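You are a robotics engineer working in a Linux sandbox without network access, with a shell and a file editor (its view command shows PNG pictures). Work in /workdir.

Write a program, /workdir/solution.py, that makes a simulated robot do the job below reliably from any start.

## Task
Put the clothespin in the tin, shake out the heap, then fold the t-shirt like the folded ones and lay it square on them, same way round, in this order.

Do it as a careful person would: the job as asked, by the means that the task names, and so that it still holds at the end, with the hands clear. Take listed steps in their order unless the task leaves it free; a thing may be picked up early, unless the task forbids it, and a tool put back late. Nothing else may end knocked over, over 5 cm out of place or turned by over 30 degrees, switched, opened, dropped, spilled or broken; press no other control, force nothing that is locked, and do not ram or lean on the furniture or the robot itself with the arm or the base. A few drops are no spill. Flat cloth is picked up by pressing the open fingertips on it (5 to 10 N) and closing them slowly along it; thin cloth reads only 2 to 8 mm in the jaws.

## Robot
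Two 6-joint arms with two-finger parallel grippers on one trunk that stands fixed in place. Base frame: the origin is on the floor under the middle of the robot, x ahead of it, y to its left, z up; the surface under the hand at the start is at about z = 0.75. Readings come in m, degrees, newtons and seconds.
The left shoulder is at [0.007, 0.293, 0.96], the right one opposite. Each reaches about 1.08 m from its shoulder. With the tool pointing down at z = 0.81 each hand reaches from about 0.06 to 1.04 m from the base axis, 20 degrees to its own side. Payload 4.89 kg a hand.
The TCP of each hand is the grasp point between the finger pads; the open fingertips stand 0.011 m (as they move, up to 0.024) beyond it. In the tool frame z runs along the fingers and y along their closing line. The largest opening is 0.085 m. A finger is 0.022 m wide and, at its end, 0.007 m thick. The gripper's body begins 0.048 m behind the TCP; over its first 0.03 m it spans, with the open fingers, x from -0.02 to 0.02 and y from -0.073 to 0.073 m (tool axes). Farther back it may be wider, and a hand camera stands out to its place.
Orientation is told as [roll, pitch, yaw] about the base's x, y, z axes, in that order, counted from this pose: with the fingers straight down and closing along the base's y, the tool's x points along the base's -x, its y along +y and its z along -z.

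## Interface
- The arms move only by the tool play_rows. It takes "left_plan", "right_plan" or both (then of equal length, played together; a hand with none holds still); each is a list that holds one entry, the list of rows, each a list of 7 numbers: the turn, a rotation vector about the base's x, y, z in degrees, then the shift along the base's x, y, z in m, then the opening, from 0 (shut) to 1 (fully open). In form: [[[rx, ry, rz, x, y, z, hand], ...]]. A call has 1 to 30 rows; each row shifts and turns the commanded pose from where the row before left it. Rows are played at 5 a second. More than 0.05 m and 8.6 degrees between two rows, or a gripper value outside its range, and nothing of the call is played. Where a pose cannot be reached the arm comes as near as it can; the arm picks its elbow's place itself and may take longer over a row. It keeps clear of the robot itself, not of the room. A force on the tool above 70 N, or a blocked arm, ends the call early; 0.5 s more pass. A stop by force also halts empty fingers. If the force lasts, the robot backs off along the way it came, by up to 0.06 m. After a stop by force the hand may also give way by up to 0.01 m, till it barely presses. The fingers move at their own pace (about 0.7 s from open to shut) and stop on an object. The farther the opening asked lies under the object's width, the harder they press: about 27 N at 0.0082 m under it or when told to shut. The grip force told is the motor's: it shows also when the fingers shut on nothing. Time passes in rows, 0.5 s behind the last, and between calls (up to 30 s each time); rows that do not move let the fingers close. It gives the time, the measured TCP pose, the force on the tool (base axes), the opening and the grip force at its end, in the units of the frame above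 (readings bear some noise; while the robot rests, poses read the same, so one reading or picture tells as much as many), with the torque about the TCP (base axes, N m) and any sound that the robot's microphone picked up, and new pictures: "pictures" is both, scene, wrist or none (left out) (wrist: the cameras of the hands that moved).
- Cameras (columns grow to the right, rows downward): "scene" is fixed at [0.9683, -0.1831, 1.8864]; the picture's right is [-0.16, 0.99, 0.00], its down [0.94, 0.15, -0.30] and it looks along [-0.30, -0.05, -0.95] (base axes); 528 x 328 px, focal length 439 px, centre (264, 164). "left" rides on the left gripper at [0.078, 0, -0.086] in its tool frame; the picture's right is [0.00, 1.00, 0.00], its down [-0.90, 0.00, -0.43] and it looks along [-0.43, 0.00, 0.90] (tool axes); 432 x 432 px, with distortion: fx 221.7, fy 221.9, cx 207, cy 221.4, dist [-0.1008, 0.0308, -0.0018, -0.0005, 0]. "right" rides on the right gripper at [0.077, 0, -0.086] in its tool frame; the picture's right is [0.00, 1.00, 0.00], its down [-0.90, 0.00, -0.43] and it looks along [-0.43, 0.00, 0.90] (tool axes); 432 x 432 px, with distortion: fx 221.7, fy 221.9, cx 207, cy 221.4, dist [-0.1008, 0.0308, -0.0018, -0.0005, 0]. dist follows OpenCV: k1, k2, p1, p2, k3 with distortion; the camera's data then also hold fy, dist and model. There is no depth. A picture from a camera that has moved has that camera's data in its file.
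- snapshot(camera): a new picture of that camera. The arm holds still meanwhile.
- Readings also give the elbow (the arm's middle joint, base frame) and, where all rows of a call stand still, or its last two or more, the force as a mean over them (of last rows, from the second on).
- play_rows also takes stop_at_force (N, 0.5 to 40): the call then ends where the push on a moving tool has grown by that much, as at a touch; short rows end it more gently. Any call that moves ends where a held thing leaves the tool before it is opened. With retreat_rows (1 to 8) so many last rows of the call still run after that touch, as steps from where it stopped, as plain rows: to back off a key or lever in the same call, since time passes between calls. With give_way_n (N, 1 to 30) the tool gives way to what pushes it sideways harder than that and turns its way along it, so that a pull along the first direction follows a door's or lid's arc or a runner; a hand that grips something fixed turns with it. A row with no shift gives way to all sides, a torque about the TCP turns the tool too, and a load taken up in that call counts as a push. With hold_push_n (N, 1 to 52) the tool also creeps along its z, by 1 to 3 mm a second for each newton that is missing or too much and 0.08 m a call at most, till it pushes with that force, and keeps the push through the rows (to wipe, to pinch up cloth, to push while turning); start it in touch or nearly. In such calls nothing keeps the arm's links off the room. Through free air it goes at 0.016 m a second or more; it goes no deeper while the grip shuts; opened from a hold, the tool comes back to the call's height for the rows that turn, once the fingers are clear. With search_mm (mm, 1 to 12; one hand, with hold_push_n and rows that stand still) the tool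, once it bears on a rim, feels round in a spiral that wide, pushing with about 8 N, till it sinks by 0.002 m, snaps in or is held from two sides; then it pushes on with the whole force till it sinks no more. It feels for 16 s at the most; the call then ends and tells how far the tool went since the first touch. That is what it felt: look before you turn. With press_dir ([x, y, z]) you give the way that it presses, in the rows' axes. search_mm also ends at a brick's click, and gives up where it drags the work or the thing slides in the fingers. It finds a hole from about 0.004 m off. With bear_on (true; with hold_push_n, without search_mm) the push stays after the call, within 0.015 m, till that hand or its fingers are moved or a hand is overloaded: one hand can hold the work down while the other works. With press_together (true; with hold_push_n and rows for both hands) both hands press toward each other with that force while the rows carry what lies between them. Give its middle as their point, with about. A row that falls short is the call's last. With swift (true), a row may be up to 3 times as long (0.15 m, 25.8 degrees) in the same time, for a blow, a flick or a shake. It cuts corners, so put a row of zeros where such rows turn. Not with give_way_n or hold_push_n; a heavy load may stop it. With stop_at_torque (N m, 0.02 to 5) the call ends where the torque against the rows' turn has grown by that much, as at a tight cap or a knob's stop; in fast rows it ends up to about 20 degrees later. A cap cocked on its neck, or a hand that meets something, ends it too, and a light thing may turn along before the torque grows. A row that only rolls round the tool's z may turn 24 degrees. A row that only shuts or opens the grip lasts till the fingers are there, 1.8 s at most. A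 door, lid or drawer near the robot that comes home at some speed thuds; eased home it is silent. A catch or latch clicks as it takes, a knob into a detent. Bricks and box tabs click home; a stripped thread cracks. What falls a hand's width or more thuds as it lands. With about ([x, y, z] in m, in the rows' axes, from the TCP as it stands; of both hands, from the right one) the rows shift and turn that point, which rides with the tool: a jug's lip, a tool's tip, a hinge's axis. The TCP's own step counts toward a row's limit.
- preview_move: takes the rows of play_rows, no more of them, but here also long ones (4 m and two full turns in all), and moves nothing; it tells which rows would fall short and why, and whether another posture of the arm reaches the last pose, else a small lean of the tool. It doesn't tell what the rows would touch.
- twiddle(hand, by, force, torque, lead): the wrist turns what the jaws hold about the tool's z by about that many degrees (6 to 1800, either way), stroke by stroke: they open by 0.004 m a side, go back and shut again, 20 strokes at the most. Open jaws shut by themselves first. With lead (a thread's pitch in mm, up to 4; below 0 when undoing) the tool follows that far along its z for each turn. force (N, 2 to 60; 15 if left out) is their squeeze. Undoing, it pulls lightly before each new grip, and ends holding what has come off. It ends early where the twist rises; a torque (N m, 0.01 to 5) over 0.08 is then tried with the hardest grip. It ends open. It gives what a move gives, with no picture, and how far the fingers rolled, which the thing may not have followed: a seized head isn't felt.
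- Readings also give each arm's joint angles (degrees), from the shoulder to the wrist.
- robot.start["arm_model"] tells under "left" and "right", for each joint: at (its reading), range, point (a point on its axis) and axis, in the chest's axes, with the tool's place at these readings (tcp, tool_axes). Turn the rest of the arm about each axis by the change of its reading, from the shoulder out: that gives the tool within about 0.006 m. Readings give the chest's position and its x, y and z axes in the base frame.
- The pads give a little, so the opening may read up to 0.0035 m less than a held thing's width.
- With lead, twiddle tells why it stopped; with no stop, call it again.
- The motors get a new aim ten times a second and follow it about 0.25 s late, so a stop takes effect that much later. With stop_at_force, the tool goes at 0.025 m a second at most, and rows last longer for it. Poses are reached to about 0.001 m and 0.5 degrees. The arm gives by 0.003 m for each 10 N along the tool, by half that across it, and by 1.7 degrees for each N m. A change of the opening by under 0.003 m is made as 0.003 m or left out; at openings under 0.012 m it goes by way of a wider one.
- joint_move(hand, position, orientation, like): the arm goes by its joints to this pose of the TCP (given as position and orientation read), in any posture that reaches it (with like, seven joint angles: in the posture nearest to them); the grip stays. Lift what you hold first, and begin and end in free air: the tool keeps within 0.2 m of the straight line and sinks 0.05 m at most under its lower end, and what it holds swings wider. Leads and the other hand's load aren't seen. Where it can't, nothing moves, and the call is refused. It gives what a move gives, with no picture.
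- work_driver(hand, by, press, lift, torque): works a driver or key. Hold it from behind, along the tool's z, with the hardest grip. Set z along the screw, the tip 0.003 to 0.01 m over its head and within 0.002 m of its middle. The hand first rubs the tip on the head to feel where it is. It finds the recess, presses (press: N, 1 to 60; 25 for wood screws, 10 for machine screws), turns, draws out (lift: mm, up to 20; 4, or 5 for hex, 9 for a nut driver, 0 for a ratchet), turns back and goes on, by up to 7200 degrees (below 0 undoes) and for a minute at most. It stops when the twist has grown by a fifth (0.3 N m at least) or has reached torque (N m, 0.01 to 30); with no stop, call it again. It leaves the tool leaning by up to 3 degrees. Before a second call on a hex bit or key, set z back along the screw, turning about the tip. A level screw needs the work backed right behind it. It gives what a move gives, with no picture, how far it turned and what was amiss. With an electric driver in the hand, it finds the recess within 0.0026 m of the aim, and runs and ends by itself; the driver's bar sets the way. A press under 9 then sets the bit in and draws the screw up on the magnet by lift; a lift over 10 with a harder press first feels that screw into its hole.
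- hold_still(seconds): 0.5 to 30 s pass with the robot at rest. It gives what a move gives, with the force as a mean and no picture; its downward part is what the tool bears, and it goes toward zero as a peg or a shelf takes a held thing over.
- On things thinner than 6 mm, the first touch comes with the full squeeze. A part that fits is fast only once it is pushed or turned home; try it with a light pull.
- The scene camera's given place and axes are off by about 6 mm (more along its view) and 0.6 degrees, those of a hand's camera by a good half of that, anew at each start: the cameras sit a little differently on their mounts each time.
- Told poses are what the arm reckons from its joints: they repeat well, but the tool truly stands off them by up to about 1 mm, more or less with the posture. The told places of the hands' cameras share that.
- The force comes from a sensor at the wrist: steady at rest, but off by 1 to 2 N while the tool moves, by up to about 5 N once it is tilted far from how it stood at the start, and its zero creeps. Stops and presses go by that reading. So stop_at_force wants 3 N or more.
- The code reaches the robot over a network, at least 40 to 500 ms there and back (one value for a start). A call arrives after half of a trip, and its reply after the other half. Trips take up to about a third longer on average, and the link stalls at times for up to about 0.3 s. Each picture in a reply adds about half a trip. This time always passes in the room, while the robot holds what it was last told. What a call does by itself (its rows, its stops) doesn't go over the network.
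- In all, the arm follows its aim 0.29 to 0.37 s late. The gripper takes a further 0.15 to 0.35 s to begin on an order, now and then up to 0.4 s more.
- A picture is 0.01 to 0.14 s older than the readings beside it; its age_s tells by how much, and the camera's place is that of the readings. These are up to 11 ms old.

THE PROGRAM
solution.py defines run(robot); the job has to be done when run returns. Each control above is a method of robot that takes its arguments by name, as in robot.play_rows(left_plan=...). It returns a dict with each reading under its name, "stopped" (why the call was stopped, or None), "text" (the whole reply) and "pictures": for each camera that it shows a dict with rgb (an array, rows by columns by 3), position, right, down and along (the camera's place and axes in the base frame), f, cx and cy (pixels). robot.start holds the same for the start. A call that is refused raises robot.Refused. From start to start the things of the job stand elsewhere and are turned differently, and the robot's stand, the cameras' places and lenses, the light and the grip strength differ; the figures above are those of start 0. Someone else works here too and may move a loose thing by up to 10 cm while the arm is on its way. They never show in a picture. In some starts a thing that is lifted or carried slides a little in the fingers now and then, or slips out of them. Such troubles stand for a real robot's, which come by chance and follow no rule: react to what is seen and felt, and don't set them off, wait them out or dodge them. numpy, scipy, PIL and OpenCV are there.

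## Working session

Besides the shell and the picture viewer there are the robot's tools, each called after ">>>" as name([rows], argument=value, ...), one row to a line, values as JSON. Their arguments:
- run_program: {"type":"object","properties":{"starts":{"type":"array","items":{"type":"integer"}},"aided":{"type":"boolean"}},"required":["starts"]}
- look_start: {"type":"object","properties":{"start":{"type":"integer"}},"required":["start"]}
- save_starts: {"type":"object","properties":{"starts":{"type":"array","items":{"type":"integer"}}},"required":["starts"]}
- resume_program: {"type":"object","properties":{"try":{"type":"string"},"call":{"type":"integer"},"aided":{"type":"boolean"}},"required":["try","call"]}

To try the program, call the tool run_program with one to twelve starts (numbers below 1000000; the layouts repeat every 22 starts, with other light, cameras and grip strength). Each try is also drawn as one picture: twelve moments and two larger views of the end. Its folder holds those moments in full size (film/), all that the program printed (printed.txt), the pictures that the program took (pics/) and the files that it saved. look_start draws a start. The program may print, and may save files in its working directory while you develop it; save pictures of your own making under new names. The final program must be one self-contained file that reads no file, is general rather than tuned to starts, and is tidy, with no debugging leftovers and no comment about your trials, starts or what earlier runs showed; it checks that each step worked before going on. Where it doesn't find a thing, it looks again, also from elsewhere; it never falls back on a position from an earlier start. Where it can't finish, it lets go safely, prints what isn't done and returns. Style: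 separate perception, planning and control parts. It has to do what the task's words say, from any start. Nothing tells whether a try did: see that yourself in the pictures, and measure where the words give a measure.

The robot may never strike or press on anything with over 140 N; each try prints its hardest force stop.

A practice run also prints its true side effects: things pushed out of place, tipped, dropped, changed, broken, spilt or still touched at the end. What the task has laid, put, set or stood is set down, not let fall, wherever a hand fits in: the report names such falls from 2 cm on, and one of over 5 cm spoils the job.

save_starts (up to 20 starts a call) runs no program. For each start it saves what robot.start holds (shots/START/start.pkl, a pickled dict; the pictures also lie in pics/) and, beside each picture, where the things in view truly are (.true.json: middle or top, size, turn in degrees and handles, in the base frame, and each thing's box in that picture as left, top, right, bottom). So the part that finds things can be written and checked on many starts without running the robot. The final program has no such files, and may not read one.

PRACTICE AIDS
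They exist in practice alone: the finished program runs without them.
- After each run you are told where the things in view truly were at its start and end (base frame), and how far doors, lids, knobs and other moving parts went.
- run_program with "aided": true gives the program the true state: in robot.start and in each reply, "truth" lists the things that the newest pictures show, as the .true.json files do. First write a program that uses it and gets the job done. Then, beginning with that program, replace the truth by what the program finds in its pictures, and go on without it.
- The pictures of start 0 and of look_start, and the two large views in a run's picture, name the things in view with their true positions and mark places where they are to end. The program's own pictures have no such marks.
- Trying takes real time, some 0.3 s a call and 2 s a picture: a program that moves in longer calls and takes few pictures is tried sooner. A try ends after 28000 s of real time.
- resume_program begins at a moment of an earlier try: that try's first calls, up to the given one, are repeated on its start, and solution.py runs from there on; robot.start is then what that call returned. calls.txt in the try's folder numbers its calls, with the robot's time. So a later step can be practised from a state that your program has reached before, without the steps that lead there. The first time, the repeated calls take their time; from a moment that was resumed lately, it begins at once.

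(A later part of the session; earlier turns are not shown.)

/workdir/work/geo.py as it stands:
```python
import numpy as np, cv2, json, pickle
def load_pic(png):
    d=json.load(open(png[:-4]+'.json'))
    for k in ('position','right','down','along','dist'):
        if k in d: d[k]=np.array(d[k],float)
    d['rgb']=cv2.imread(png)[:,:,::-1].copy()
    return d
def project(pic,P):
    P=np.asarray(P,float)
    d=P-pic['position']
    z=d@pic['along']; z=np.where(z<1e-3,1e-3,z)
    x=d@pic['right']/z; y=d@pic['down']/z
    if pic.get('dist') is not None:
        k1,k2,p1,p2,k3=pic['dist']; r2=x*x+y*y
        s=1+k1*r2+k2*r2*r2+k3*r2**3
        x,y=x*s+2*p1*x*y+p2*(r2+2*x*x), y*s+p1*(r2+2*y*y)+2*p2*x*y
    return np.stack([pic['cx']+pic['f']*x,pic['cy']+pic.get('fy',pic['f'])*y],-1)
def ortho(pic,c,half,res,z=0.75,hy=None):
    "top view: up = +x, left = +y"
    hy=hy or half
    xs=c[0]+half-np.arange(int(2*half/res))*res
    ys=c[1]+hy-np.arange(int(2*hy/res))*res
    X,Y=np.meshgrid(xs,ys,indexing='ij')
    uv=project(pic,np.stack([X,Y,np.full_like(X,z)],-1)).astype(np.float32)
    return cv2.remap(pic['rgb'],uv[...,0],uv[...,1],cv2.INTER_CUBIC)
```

>>> run_program(starts=[396,380,382,383,385,386,387,388,390,393,419,400])

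```text
start 396: the program ran to its end; ended at 267 s after 191 calls; force stops 0; side effects: none; picture: runs/079_start396/film.png
truly, at the start (base frame, m): clothespin middle [0.696, -0.313, 0.758], turned -82.0 degrees; peg tin top [0.913, -0.587, 0.754], turned -97.0 degrees; blue t-shirt middle [0.653, 0.151, 0.782], its own corners (two of the hem, then the upper outer ends) [[0.658, 0.072, 0.751], [0.649, 0.144, 0.751], [0.751, 0.201, 0.751], [0.576, 0.095, 0.751]], the middle of its top edge [0.675, 0.235, 0.755], 20% lying open; folded t-shirt middle [0.696, -0.597, 0.781], turned -87.0 degrees; folded t-shirt middle [0.696, -0.604, 0.76], turned -90.0 degrees; sponge middle [0.87, 0.2, 0.766]
truly, at the end (base frame, m): clothespin middle [0.91, -0.587, 0.762], turned -96.0 degrees; peg tin top [0.913, -0.587, 0.754], turned -97.0 degrees; blue t-shirt middle [0.682, -0.584, 0.806], its own corners (two of the hem, then the upper outer ends) [[0.747, -0.534, 0.793], [0.733, -0.628, 0.798], [0.71, -0.633, 0.81], [0.703, -0.551, 0.801]], the middle of its top edge [0.811, -0.579, 0.785], 31% lying open; folded t-shirt middle [0.692, -0.579, 0.781], turned -86.0 degrees; folded t-shirt middle [0.694, -0.577, 0.76], turned -88.0 degrees

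start 380: the program ran to its end; ended at 269 s after 172 calls; force stops 0; side effects: none; picture: runs/079_start380/film.png
truly, at the start (base frame, m): clothespin middle [0.55, -0.242, 0.758], turned 107.0 degrees; peg tin top [0.755, -0.545, 0.754], turned -92.0 degrees; blue t-shirt middle [0.537, 0.209, 0.782], its own corners (two of the hem, then the upper outer ends) [[0.546, 0.13, 0.751], [0.534, 0.202, 0.751], [0.634, 0.263, 0.751], [0.463, 0.15, 0.751]], the middle of its top edge [0.556, 0.293, 0.755], 21% lying open; folded t-shirt middle [0.557, -0.611, 0.781], turned -83.0 degrees; folded t-shirt middle [0.559, -0.615, 0.76], turned -86.0 degrees; sponge middle [0.72, 0.25, 0.766]; pencil middle [0.8, 0.16, 0.754], turned -2.0 degrees; tin middle [0.755, -0.545, 0.767], turned -92.0 degrees
truly, at the end (base frame, m): clothespin middle [0.757, -0.541, 0.762], turned 87.0 degrees; peg tin top [0.755, -0.545, 0.754], turned -92.0 degrees; blue t-shirt middle [0.545, -0.602, 0.806], its own corners (two of the hem, then the upper outer ends) [[0.619, -0.555, 0.802], [0.621, -0.643, 0.796], [0.55, -0.652, 0.801], [0.544, -0.565, 0.801]], the middle of its top edge [0.669, -0.58, 0.793], 30% lying open; folded t-shirt middle [0.554, -0.597, 0.781], turned -83.0 degrees; folded t-shirt middle [0.557, -0.594, 0.76], turned -85.0 degrees; sponge middle [0.72, 0.25, 0.766]; tin middle [0.755, -0.545, 0.767], turned -92.0 degrees

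start 382: the program ran to its end; ended at 207 s after 158 calls; force stops 0; side effects: none; picture: runs/079_start382/film.png
truly, at the start (base frame, m): clothespin middle [0.524, -0.11, 0.758], turned 43.0 degrees; peg tin top [0.754, -0.453, 0.754], turned -90.0 degrees; blue t-shirt middle [0.508, 0.245, 0.782], its own corners (two of the hem, then the upper outer ends) [[0.511, 0.166, 0.751], [0.504, 0.238, 0.751], [0.607, 0.293, 0.751], [0.43, 0.192, 0.751]], the middle of its top edge [0.532, 0.329, 0.755], 21% lying open; sponge middle [0.72, 0.35, 0.766]; pencil middle [0.8, 0.26, 0.754], turned -2.0 degrees; rose stem middle [0.83, 0.205, 0.752], turned 2.0 degrees; paper offcut middle [0.851, 0.333, 0.75], its own corners [[0.831, 0.341, 0.75], [0.847, 0.303, 0.75], [0.85, 0.302, 0.75], [0.87, 0.358, 0.75]], 100% lying open; rose stem middle [0.83, 0.17, 0.752], turned 0.0 degrees
truly, at the end (base frame, m): clothespin middle [0.755, -0.457, 0.762], turned 90.0 degrees; peg tin top [0.754, -0.453, 0.754], turned -90.0 degrees; blue t-shirt middle [0.547, -0.513, 0.804], its own corners (two of the hem, then the upper outer ends) [[0.603, -0.448, 0.799], [0.616, -0.55, 0.798], [0.588, -0.523, 0.796], [0.583, -0.446, 0.808]], the middle of its top edge [0.67, -0.501, 0.783], 33% lying open; folded t-shirt middle [0.552, -0.513, 0.781], turned -83.0 degrees; folded t-shirt middle [0.554, -0.517, 0.76], turned -85.0 degrees; sponge middle [0.72, 0.35, 0.766]; tin middle [0.754, -0.453, 0.767], turned -90.0 degrees; pencil middle [0.8, 0.26, 0.754], turned -2.0 degrees

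start 383: the program ran to its end; ended at 287 s after 173 calls; force stops 0; side effects: none; picture: runs/079_start383/film.png
truly, at the start (base frame, m): clothespin middle [0.488, 0.305, 0.758], turned 102.0 degrees; peg tin top [0.711, 0.053, 0.754], turned -91.0 degrees; blue t-shirt middle [0.479, 0.763, 0.782], its own corners (two of the hem, then the upper outer ends) [[0.478, 0.683, 0.751], [0.475, 0.756, 0.751], [0.581, 0.805, 0.751], [0.399, 0.713, 0.751]], the middle of its top edge [0.507, 0.845, 0.755], 20% lying open; folded t-shirt middle [0.506, -0.065, 0.781], turned -85.0 degrees; folded t-shirt middle [0.508, -0.071, 0.76], turned -87.0 degrees; tin middle [0.711, 0.053, 0.767], turned -91.0 degrees
truly, at the end (base frame, m): clothespin middle [0.712, 0.044, 0.762], turned 90.0 degrees; peg tin top [0.711, 0.053, 0.754], turned -91.0 degrees; blue t-shirt middle [0.5, -0.061, 0.806], its own corners (two of the hem, then the upper outer ends) [[0.547, -0.03, 0.797], [0.55, -0.091, 0.796], [0.529, -0.103, 0.801], [0.545, -0.032, 0.804]], the middle of its top edge [0.629, -0.064, 0.782], 31% lying open; folded t-shirt middle [0.506, -0.065, 0.781], turned -85.0 degrees; folded t-shirt middle [0.508, -0.071, 0.76], turned -87.0 degrees
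truly, parts that move: glue nozzle turns from 0 (shut) to 120 (open) degrees: 120 at the start, 120 to 120 on the way, 120 at the end

start 385: the program ran to its end; ended at 236 s after 172 calls; force stops 0; side effects: none; picture: runs/079_start385/film.png
truly, at the start (base frame, m): clothespin middle [0.766, -0.137, 0.758], turned -111.0 degrees; peg tin top [0.962, -0.431, 0.754], turned -93.0 degrees; blue t-shirt middle [0.713, 0.232, 0.782], its own corners (two of the hem, then the upper outer ends) [[0.738, 0.157, 0.751], [0.711, 0.225, 0.751], [0.796, 0.305, 0.751], [0.653, 0.16, 0.751]], the middle of its top edge [0.714, 0.319, 0.755], 21% lying open; folded t-shirt middle [0.748, -0.482, 0.781], turned -85.0 degrees; folded t-shirt middle [0.75, -0.488, 0.76], turned -88.0 degrees
truly, at the end (base frame, m): clothespin middle [0.962, -0.429, 0.762], turned -93.0 degrees; peg tin top [0.962, -0.431, 0.754], turned -93.0 degrees; blue t-shirt middle [0.737, -0.469, 0.806], its own corners (two of the hem, then the upper outer ends) [[0.797, -0.439, 0.796], [0.784, -0.521, 0.799], [0.739, -0.521, 0.813], [0.789, -0.444, 0.808]], the middle of its top edge [0.863, -0.477, 0.781], 31% lying open; folded t-shirt middle [0.742, -0.468, 0.781], turned -86.0 degrees; folded t-shirt middle [0.745, -0.466, 0.76], turned -87.0 degrees

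start 386: the program ran to its end; ended at 286 s after 175 calls; force stops 0; side effects: none; picture: runs/079_start386/film.png
truly, at the start (base frame, m): clothespin middle [0.508, -0.189, 0.758], turned 140.0 degrees; peg tin top [0.711, -0.501, 0.754], turned -93.0 degrees; blue t-shirt middle [0.457, 0.254, 0.782], its own corners (two of the hem, then the upper outer ends) [[0.448, 0.176, 0.751], [0.453, 0.248, 0.751], [0.563, 0.286, 0.751], [0.372, 0.214, 0.751]], the middle of its top edge [0.494, 0.333, 0.755], 21% lying open; sponge middle [0.67, 0.3, 0.766]; pencil middle [0.75, 0.21, 0.754], turned -2.0 degrees; rose stem middle [0.78, 0.155, 0.752], turned 2.0 degrees; rose stem middle [0.78, 0.12, 0.752], turned 0.0 degrees; paper offcut middle [0.801, 0.283, 0.75], its own corners [[0.781, 0.29, 0.75], [0.797, 0.253, 0.75], [0.8, 0.252, 0.75], [0.82, 0.308, 0.75]], 100% lying open; folded t-shirt middle [0.506, -0.544, 0.781], turned -87.0 degrees; paper offcut middle [0.906, 0.262, 0.75], its own corners [[0.877, 0.251, 0.75], [0.879, 0.248, 0.75], [0.92, 0.246, 0.75], [0.923, 0.289, 0.75]], 100% lying open; paper square middle [0.87, 0.01, 0.751], its own corners [[0.817, 0.056, 0.75], [0.824, -0.043, 0.751], [0.923, -0.037, 0.75], [0.916, 0.063, 0.751]], 100% lying open
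truly, at the end (base frame, m): clothespin middle [0.711, -0.506, 0.762], turned 86.0 degrees; peg tin top [0.711, -0.501, 0.754], turned -93.0 degrees; blue t-shirt middle [0.493, -0.542, 0.807], its own corners (two of the hem, then the upper outer ends) [[0.554, -0.481, 0.794], [0.553, -0.562, 0.804], [0.506, -0.61, 0.807], [0.539, -0.498, 0.806]], the middle of its top edge [0.616, -0.544, 0.791], 31% lying open; folded t-shirt middle [0.499, -0.537, 0.781], turned -87.0 degrees; folded t-shirt middle [0.502, -0.537, 0.76], turned -88.0 degrees; sponge middle [0.67, 0.3, 0.766]; tin middle [0.711, -0.501, 0.767], turned -93.0 degrees; pencil middle [0.75, 0.21, 0.754], turned -2.0 degrees; paper offcut middle [0.801, 0.283, 0.75], its own corners [[0.781, 0.29, 0.75], [0.797, 0.253, 0.75], [0.8, 0.252, 0.75], [0.82, 0.308, 0.75]], 100% lying open

start 387: the program ran to its end; ended at 281 s after 175 calls; force stops 0; side effects: none; picture: runs/079_start387/film.png
truly, at the start (base frame, m): clothespin middle [0.629, -0.221, 0.758], turned -104.0 degrees; peg tin top [0.815, -0.473, 0.754], turned -81.0 degrees; blue t-shirt middle [0.592, 0.205, 0.782], its own corners (two of the hem, then the upper outer ends) [[0.595, 0.126, 0.751], [0.588, 0.198, 0.751], [0.691, 0.252, 0.751], [0.514, 0.152, 0.751]], the middle of its top edge [0.616, 0.288, 0.755], 21% lying open; folded t-shirt middle [0.601, -0.563, 0.781], turned -83.0 degrees; tin middle [0.815, -0.473, 0.767], turned -81.0 degrees; folded t-shirt middle [0.603, -0.567, 0.76], turned -86.0 degrees; sponge middle [0.77, 0.3, 0.766]; pencil middle [0.85, 0.21, 0.754], turned -2.0 degrees; wide three-petal cone middle [0.982, -0.454, 0.768], its own corners [[0.947, -0.42, 0.766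], [0.954, -0.493, 0.759], [0.973, -0.493, 0.78], [1.007, -0.448, 0.753]], 49% lying open
truly, at the end (base frame, m): clothespin middle [0.82, -0.474, 0.762], turned -80.0 degrees; peg tin top [0.815, -0.473, 0.754], turned -81.0 degrees; blue t-shirt middle [0.582, -0.56, 0.808], its own corners (two of the hem, then the upper outer ends) [[0.639, -0.507, 0.809], [0.644, -0.578, 0.797], [0.613, -0.612, 0.809], [0.59, -0.546, 0.797]], the middle of its top edge [0.694, -0.561, 0.793], 27% lying open; folded t-shirt middle [0.591, -0.553, 0.781], turned -85.0 degrees; folded t-shirt middle [0.594, -0.552, 0.76], turned -86.0 degrees; sponge middle [0.77, 0.3, 0.766]; tin middle [0.815, -0.473, 0.767], turned -81.0 degrees

start 388: the program ran to its end; ended at 315 s after 207 calls; force stops 0; side effects: none; picture: runs/079_start388/film.png
truly, at the start (base frame, m): clothespin middle [0.43, -0.148, 0.758], turned -93.0 degrees; peg tin top [0.658, -0.435, 0.754], turned -87.0 degrees; blue t-shirt middle [0.4, 0.307, 0.782], its own corners (two of the hem, then the upper outer ends) [[0.41, 0.229, 0.751], [0.396, 0.3, 0.751], [0.494, 0.364, 0.751], [0.327, 0.247, 0.751]], the middle of its top edge [0.416, 0.392, 0.755], 21% lying open; tin middle [0.658, -0.435, 0.767], turned -87.0 degrees; sponge middle [0.62, 0.35, 0.766]; pencil middle [0.7, 0.26, 0.754], turned -2.0 degrees; folded t-shirt middle [0.454, -0.475, 0.781], turned -87.0 degrees; rose stem middle [0.73, 0.205, 0.752], turned 2.0 degrees; rose stem middle [0.73, 0.17, 0.752], turned 0.0 degrees; folded t-shirt middle [0.455, -0.482, 0.76], turned -90.0 degrees; paper offcut middle [0.751, 0.333, 0.75], its own corners [[0.731, 0.34, 0.75], [0.747, 0.303, 0.75], [0.75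, 0.302, 0.75], [0.77, 0.358, 0.75]], 100% lying open; wide three-petal cone middle [0.832, -0.404, 0.768], its own corners [[0.797, -0.37, 0.766], [0.804, -0.443, 0.759], [0.823, -0.443, 0.78], [0.858, -0.398, 0.753]], 49% lying open; narrow three-petal cone middle [0.829, -0.486, 0.777], its own corners [[0.803, -0.457, 0.752], [0.817, -0.524, 0.752], [0.854, -0.514, 0.752], [0.859, -0.459, 0.751]], 67% lying open; paper offcut middle [0.856, 0.312, 0.75], its own corners [[0.827, 0.301, 0.75], [0.829, 0.298, 0.75], [0.87, 0.296, 0.75], [0.873, 0.339, 0.75]], 100% lying open; paper square middle [0.82, 0.06, 0.751], its own corners [[0.767, 0.106, 0.75], [0.774, 0.007, 0.751], [0.873, 0.013, 0.75], [0.866, 0.113, 0.751]], 100% lying open; flattened three-petal cone middle [0.909, -0.314, 0.762], its own corners [[0.901, -0.293, 0.751], [0.874, -0.342, 0.75], [0.96, -0.358, 0.755], [0.905, -0.292, 0.753]], 62% lying open
truly, at the end (base frame, m): clothespin middle [0.658, -0.431, 0.762], turned -86.0 degrees; peg tin top [0.658, -0.435, 0.754], turned -87.0 degrees; blue t-shirt middle [0.443, -0.462, 0.808], its own corners (two of the hem, then the upper outer ends) [[0.51, -0.393, 0.805], [0.487, -0.497, 0.798], [0.485, -0.546, 0.815], [0.499, -0.444, 0.8]], the middle of its top edge [0.568, -0.463, 0.786], 30% lying open; folded t-shirt middle [0.447, -0.458, 0.781], turned -87.0 degrees; sponge middle [0.62, 0.35, 0.766]; folded t-shirt middle [0.449, -0.46, 0.76], turned -89.0 degrees; tin middle [0.658, -0.435, 0.767], turned -87.0 degrees; pencil middle [0.7, 0.26, 0.754], turned -2.0 degrees; wide three-petal cone middle [0.832, -0.404, 0.768], its own corners [[0.797, -0.37, 0.766], [0.804, -0.443, 0.759], [0.823, -0.443, 0.78], [0.858, -0.398, 0.753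]], 49% lying open; rose stem middle [0.73, 0.205, 0.752], turned 2.0 degrees; narrow three-petal cone middle [0.829, -0.486, 0.777], its own corners [[0.803, -0.457, 0.752], [0.817, -0.524, 0.752], [0.854, -0.514, 0.752], [0.859, -0.459, 0.751]], 67% lying open; rose stem middle [0.73, 0.17, 0.752], turned 0.0 degrees

start 390: the program ran to its end; ended at 216 s after 158 calls; force stops 0; side effects: none; picture: runs/079_start390/film.png
truly, at the start (base frame, m): clothespin middle [0.671, -0.03, 0.758], turned -22.0 degrees; peg tin top [0.857, -0.327, 0.754], turned -89.0 degrees; blue t-shirt middle [0.598, 0.355, 0.782], its own corners (two of the hem, then the upper outer ends) [[0.6, 0.276, 0.751], [0.594, 0.348, 0.751], [0.698, 0.402, 0.751], [0.52, 0.302, 0.751]], the middle of its top edge [0.623, 0.438, 0.755], 21% lying open; folded t-shirt middle [0.644, -0.341, 0.781], turned -87.0 degrees; folded t-shirt middle [0.645, -0.348, 0.76], turned -89.0 degrees; tin middle [0.857, -0.327, 0.767], turned -89.0 degrees; sponge middle [0.82, 0.45, 0.766]
truly, at the end (base frame, m): clothespin middle [0.861, -0.324, 0.762], turned -90.0 degrees; peg tin top [0.857, -0.327, 0.754], turned -89.0 degrees; blue t-shirt middle [0.634, -0.343, 0.806], its own corners (two of the hem, then the upper outer ends) [[0.701, -0.321, 0.813], [0.697, -0.377, 0.802], [0.649, -0.366, 0.802], [0.626, -0.293, 0.807]], the middle of its top edge [0.755, -0.338, 0.793], 29% lying open; folded t-shirt middle [0.644, -0.341, 0.781], turned -87.0 degrees; folded t-shirt middle [0.645, -0.348, 0.76], turned -89.0 degrees; sponge middle [0.82, 0.45, 0.766]

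start 393: the program ran to its end; ended at 217 s after 161 calls; force stops 0; side effects: none; picture: runs/079_start393/film.png
truly, at the start (base frame, m): clothespin middle [0.52, -0.049, 0.758], turned -2.0 degrees; peg tin top [0.757, -0.349, 0.754], turned -95.0 degrees; blue t-shirt middle [0.52, 0.316, 0.782], its own corners (two of the hem, then the upper outer ends) [[0.542, 0.239, 0.751], [0.518, 0.308, 0.751], [0.606, 0.386, 0.751], [0.457, 0.245, 0.751]], the middle of its top edge [0.524, 0.403, 0.755], 21% lying open; sponge middle [0.72, 0.45, 0.766]; pencil middle [0.8, 0.36, 0.754], turned -2.0 degrees; folded t-shirt middle [0.546, -0.368, 0.781], turned -92.0 degrees; rose stem middle [0.83, 0.305, 0.752], turned 2.0 degrees; rose stem middle [0.83, 0.27, 0.752], turned 0.0 degrees; paper offcut middle [0.851, 0.433, 0.75], its own corners [[0.831, 0.44, 0.75], [0.847, 0.403, 0.75], [0.85, 0.402, 0.75], [0.87, 0.458, 0.75]], 100% lying open; folded t-shirt middle [0.545, -0.379, 0.76], turned -94.0 degrees; tin middle [0.757, -0.349, 0.767], turned -95.0 degrees
truly, at the end (base frame, m): clothespin middle [0.756, -0.348, 0.762], turned 85.0 degrees; peg tin top [0.757, -0.349, 0.754], turned -95.0 degrees; blue t-shirt middle [0.539, -0.373, 0.805], its own corners (two of the hem, then the upper outer ends) [[0.593, -0.333, 0.802], [0.591, -0.402, 0.798], [0.564, -0.464, 0.794], [0.595, -0.373, 0.8]], the middle of its top edge [0.665, -0.393, 0.788], 31% lying open; folded t-shirt middle [0.546, -0.368, 0.781], turned -92.0 degrees; folded t-shirt middle [0.545, -0.379, 0.76], turned -94.0 degrees; sponge middle [0.72, 0.45, 0.766]; tin middle [0.757, -0.349, 0.767], turned -95.0 degrees; pencil middle [0.8, 0.36, 0.754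], turned -2.0 degrees

start 419: the program ran to its end; ended at 297 s after 189 calls; force stops 0; side effects: none; picture: runs/079_start419/film.png
truly, at the start (base frame, m): clothespin middle [0.676, -0.416, 0.758], turned 114.0 degrees; peg tin top [0.867, -0.736, 0.754], turned -91.0 degrees; blue t-shirt middle [0.644, -0.066, 0.782], its own corners (two of the hem, then the upper outer ends) [[0.648, -0.145, 0.751], [0.64, -0.073, 0.751], [0.742, -0.017, 0.751], [0.567, -0.121, 0.751]], the middle of its top edge [0.667, 0.018, 0.755], 21% lying open; sponge middle [0.82, 0.05, 0.766]; folded t-shirt middle [0.66, -0.756, 0.781], turned -89.0 degrees; folded t-shirt middle [0.659, -0.765, 0.76], turned -92.0 degrees; pencil middle [0.9, -0.04, 0.754], turned -2.0 degrees
truly, at the end (base frame, m): clothespin middle [0.869, -0.736, 0.762], turned 89.0 degrees; peg tin top [0.867, -0.736, 0.754], turned -91.0 degrees; blue t-shirt middle [0.657, -0.75, 0.804], its own corners (two of the hem, then the upper outer ends) [[0.71, -0.674, 0.795], [0.71, -0.796, 0.799], [0.719, -0.791, 0.793], [0.675, -0.744, 0.806]], the middle of its top edge [0.786, -0.731, 0.783], 33% lying open

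start 400: the program ran to its end; ended at 268 s after 161 calls; force stops 0; side effects: none; picture: runs/079_start400/film.png
truly, at the start (base frame, m): clothespin middle [0.363, 0.117, 0.758], turned 118.0 degrees; peg tin top [0.554, -0.137, 0.754], turned -88.0 degrees; blue t-shirt middle [0.297, 0.602, 0.782], its own corners (two of the hem, then the upper outer ends) [[0.306, 0.524, 0.751], [0.293, 0.595, 0.751], [0.392, 0.657, 0.751], [0.223, 0.543, 0.751]], the middle of its top edge [0.315, 0.687, 0.755], 21% lying open; tin middle [0.554, -0.137, 0.767], turned -88.0 degrees; sponge middle [0.52, 0.65, 0.766]; pencil middle [0.6, 0.56, 0.754], turned -2.0 degrees; folded t-shirt middle [0.349, -0.218, 0.781], turned -94.0 degrees; wide three-petal cone middle [0.732, -0.104, 0.768], its own corners [[0.697, -0.07, 0.766], [0.705, -0.143, 0.759], [0.723, -0.143, 0.78], [0.758, -0.098, 0.753]], 49% lying open; folded t-shirt middle [0.347, -0.231, 0.76], turned -97.0 degrees
truly, at the end (base frame, m): clothespin middle [0.551, -0.141, 0.762], turned 91.0 degrees; peg tin top [0.554, -0.137, 0.754], turned -88.0 degrees; blue t-shirt middle [0.335, -0.216, 0.803], its own corners (two of the hem, then the upper outer ends) [[0.41, -0.195, 0.802], [0.406, -0.273, 0.804], [0.384, -0.195, 0.809], [0.386, -0.237, 0.796]], the middle of its top edge [0.455, -0.234, 0.793], 31% lying open; glue nozzle middle [0.78, -0.545, 0.919], turned to 120.0 degrees (shut 0.0, open 120.0); glue bottle collar middle [0.78, -0.545, 0.9], turned -128.0 degrees; rose stem middle [0.63, 0.47, 0.752], turned 0.0 degrees; rose stem middle [0.63, 0.505, 0.752], turned 2.0 degrees; pencil middle [0.6, 0.56, 0.754], turned -2.0 degrees; paper square middle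 [0.72, 0.36, 0.751], its own corners [[0.667, 0.406, 0.75], [0.674, 0.307, 0.751], [0.773, 0.313, 0.75], [0.766, 0.413, 0.751]], 100% lying open; folded t-shirt middle [0.349, -0.218, 0.781], turned -95.0 degrees; glue bottle middle [0.78, -0.545, 0.827], turned -128.0 degrees; sponge middle [0.52, 0.65, 0.766]; folded t-shirt middle [0.347, -0.231, 0.76], turned -97.0 degrees; tin middle [0.554, -0.137, 0.767], turned -88.0 degrees; narrow three-petal cone middle [0.729, -0.186, 0.777], its own corners [[0.703, -0.157, 0.752], [0.717, -0.224, 0.752], [0.754, -0.214, 0.752], [0.76, -0.159, 0.751]], 67% lying open; paper bud middle [0.82, -0.369, 0.754], its own corners [[0.804, -0.358, 0.755], [0.802, -0.372, 0.755], [0.835, -0.375, 0.752], [0.836, -0.371, 0.752]], 100% lying open
truly, parts that move: glue gun trigger slides from 0 (shut) to 12 (open) mm: -0 at the start, -0 to -0 on the way, -0 at the end; glue nozzle turns from 0 (shut) to 120 (open) degrees: 120 at the start, 120 to 120 on the way, 120 at the end
```

```bash
cd /workdir; python3 work/judge.py 079 | cut -c1-260; cat runs/079*/printed.txt; cat work/judge.py
```

```text
079_start380 172 calls | 0.232 x 0.188 fill 0.937 out 0.004 turn 5.0 misfit 0.015 pile 0.227 x 0.190 | 0.231 x 0.188 fill 0.946 out 0.005 turn 0.7  
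079_start382 158 calls | 0.232 x 0.203 fill 0.985 out 0.008 turn -1.0 misfit 0.010 pile 0.232 x 0.194  
079_start383 173 calls | 0.235 x 0.189 fill 0.982 out 0.008 turn 2.4 misfit 0.014 pile 0.230 x 0.192  
079_start385 172 calls | 0.225 x 0.192 fill 0.970 out 0.004 turn 2.4 misfit 0.009 pile 0.229 x 0.192 | 0.225 x 0.190 fill 0.984 out 0.005 turn -2.8  
079_start386 175 calls | 0.219 x 0.192 fill 0.974 out 0.008 turn 1.4 misfit 0.011 pile 0.227 x 0.190 | 0.220 x 0.192 fill 0.978 out 0.008 turn -3.7  
079_start387 175 calls | 0.212 x 0.170 fill 0.972 out 0.003 turn -0.1 misfit 0.010 pile 0.221 x 0.185 | 0.214 x 0.170 fill 0.980 out 0.002 turn -7.5  
079_start388 207 calls | 0.232 x 0.201 fill 0.952 out 0.007 turn 3.3 misfit 0.011 pile 0.232 x 0.195 | 0.232 x 0.199 fill 0.963 out 0.008 turn -3.6  
079_start390 158 calls | 0.221 x 0.184 fill 0.978 out 0.004 turn -0.9 misfit 0.009 pile 0.229 x 0.191  
079_start393 161 calls | 0.228 x 0.188 fill 0.986 out 0.006 turn -2.7 misfit 0.011 pile 0.227 x 0.190  
079_start396 191 calls | 0.231 x 0.192 fill 0.977 out 0.004 turn 0.8 misfit 0.006 pile 0.232 x 0.194 | 0.235 x 0.192 fill 0.971 out 0.004 turn -3.5  
079_start400 161 calls | 0.222 x 0.194 fill 0.987 out 0.008 turn 1.3 misfit 0.006 pile 0.227 x 0.189  
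079_start419 189 calls | 0.229 x 0.197 fill 0.956 out 0.006 turn 4.4 misfit 0.014 pile 0.226 x 0.189 | 0.229 x 0.197 fill 0.957 out 0.003 turn 2.1  
"judge.py run: measures the last packet against the pile as last seen, from the run's pictures"
import sys,glob,re,os; sys.path.insert(0,'/workdir/work')
from geo import *; from montage import montage; from sol import *
S=int(os.environ.get('S',300)); N=int(os.environ.get('N',4))
ims=[];lab=[]
for a in sys.argv[1:]:
  for d in sorted(glob.glob('/workdir/runs/'+a+'*')):
    fs=sorted(glob.glob(d+'/pics/*.png'))[::-1]; pile=None; packs=[]
    for f in fs[:16]:
        p=load_pic(f)
        if not 1.08<p['position'][2]<1.3: continue
        c=p['position'][:2]
        v=View(p,0.085); b=find_pile(v,c,0.42)
        if b is not None and distance(b.centre,c)<0.13: pile=b; break
        pts=find_shirt(v,c,0.42,0.059)
        if pts is not None: packs.append((p,v,pts))
    out=d.split('/')[-1]+' %d calls '%len(open(d+'/calls.txt').readlines())
    if packs and pile is not None:
        for p,v,pts in (packs[-1],packs[0])[:len(packs)]:
            ch=find_print(v,pts)
            if ch is None: out+=' no print'; continue
            k=fit_packet(pts,ch,pile.angle)
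            out+='| %.3f x %.3f fill %.3f out %.3f turn %.1f '%(k.length,k.width,area(pts)/k.length/k.width,np.percentile(k.beyond(pts),99.9),wrap(k.angle-pile.angle))
            if p is packs[-1][0]: out+='misfit %.3f pile %.3f x %.3f '%(misfit(k,pile),pile.length,pile.width)
        c=pts.mean(0)
    else: p=load_pic(fs[0]); c=p['position'][:2]
    print(out,open(d+'/printed.txt').read()[:200].strip())
    im=ortho(p,c,0.15,0.001,0.80)[:,:,::-1].copy(); im=np.clip(im*(215/np.percentile(im,95)),0,255).astype(np.uint8)
    ims.append(cv2.resize(im,(S,S),interpolation=cv2.INTER_AREA)); lab.append(d.split('start')[-1])
cv2.imwrite('/workdir/work/o.png',montage(ims,min(N,len(ims)),1,lab))
```

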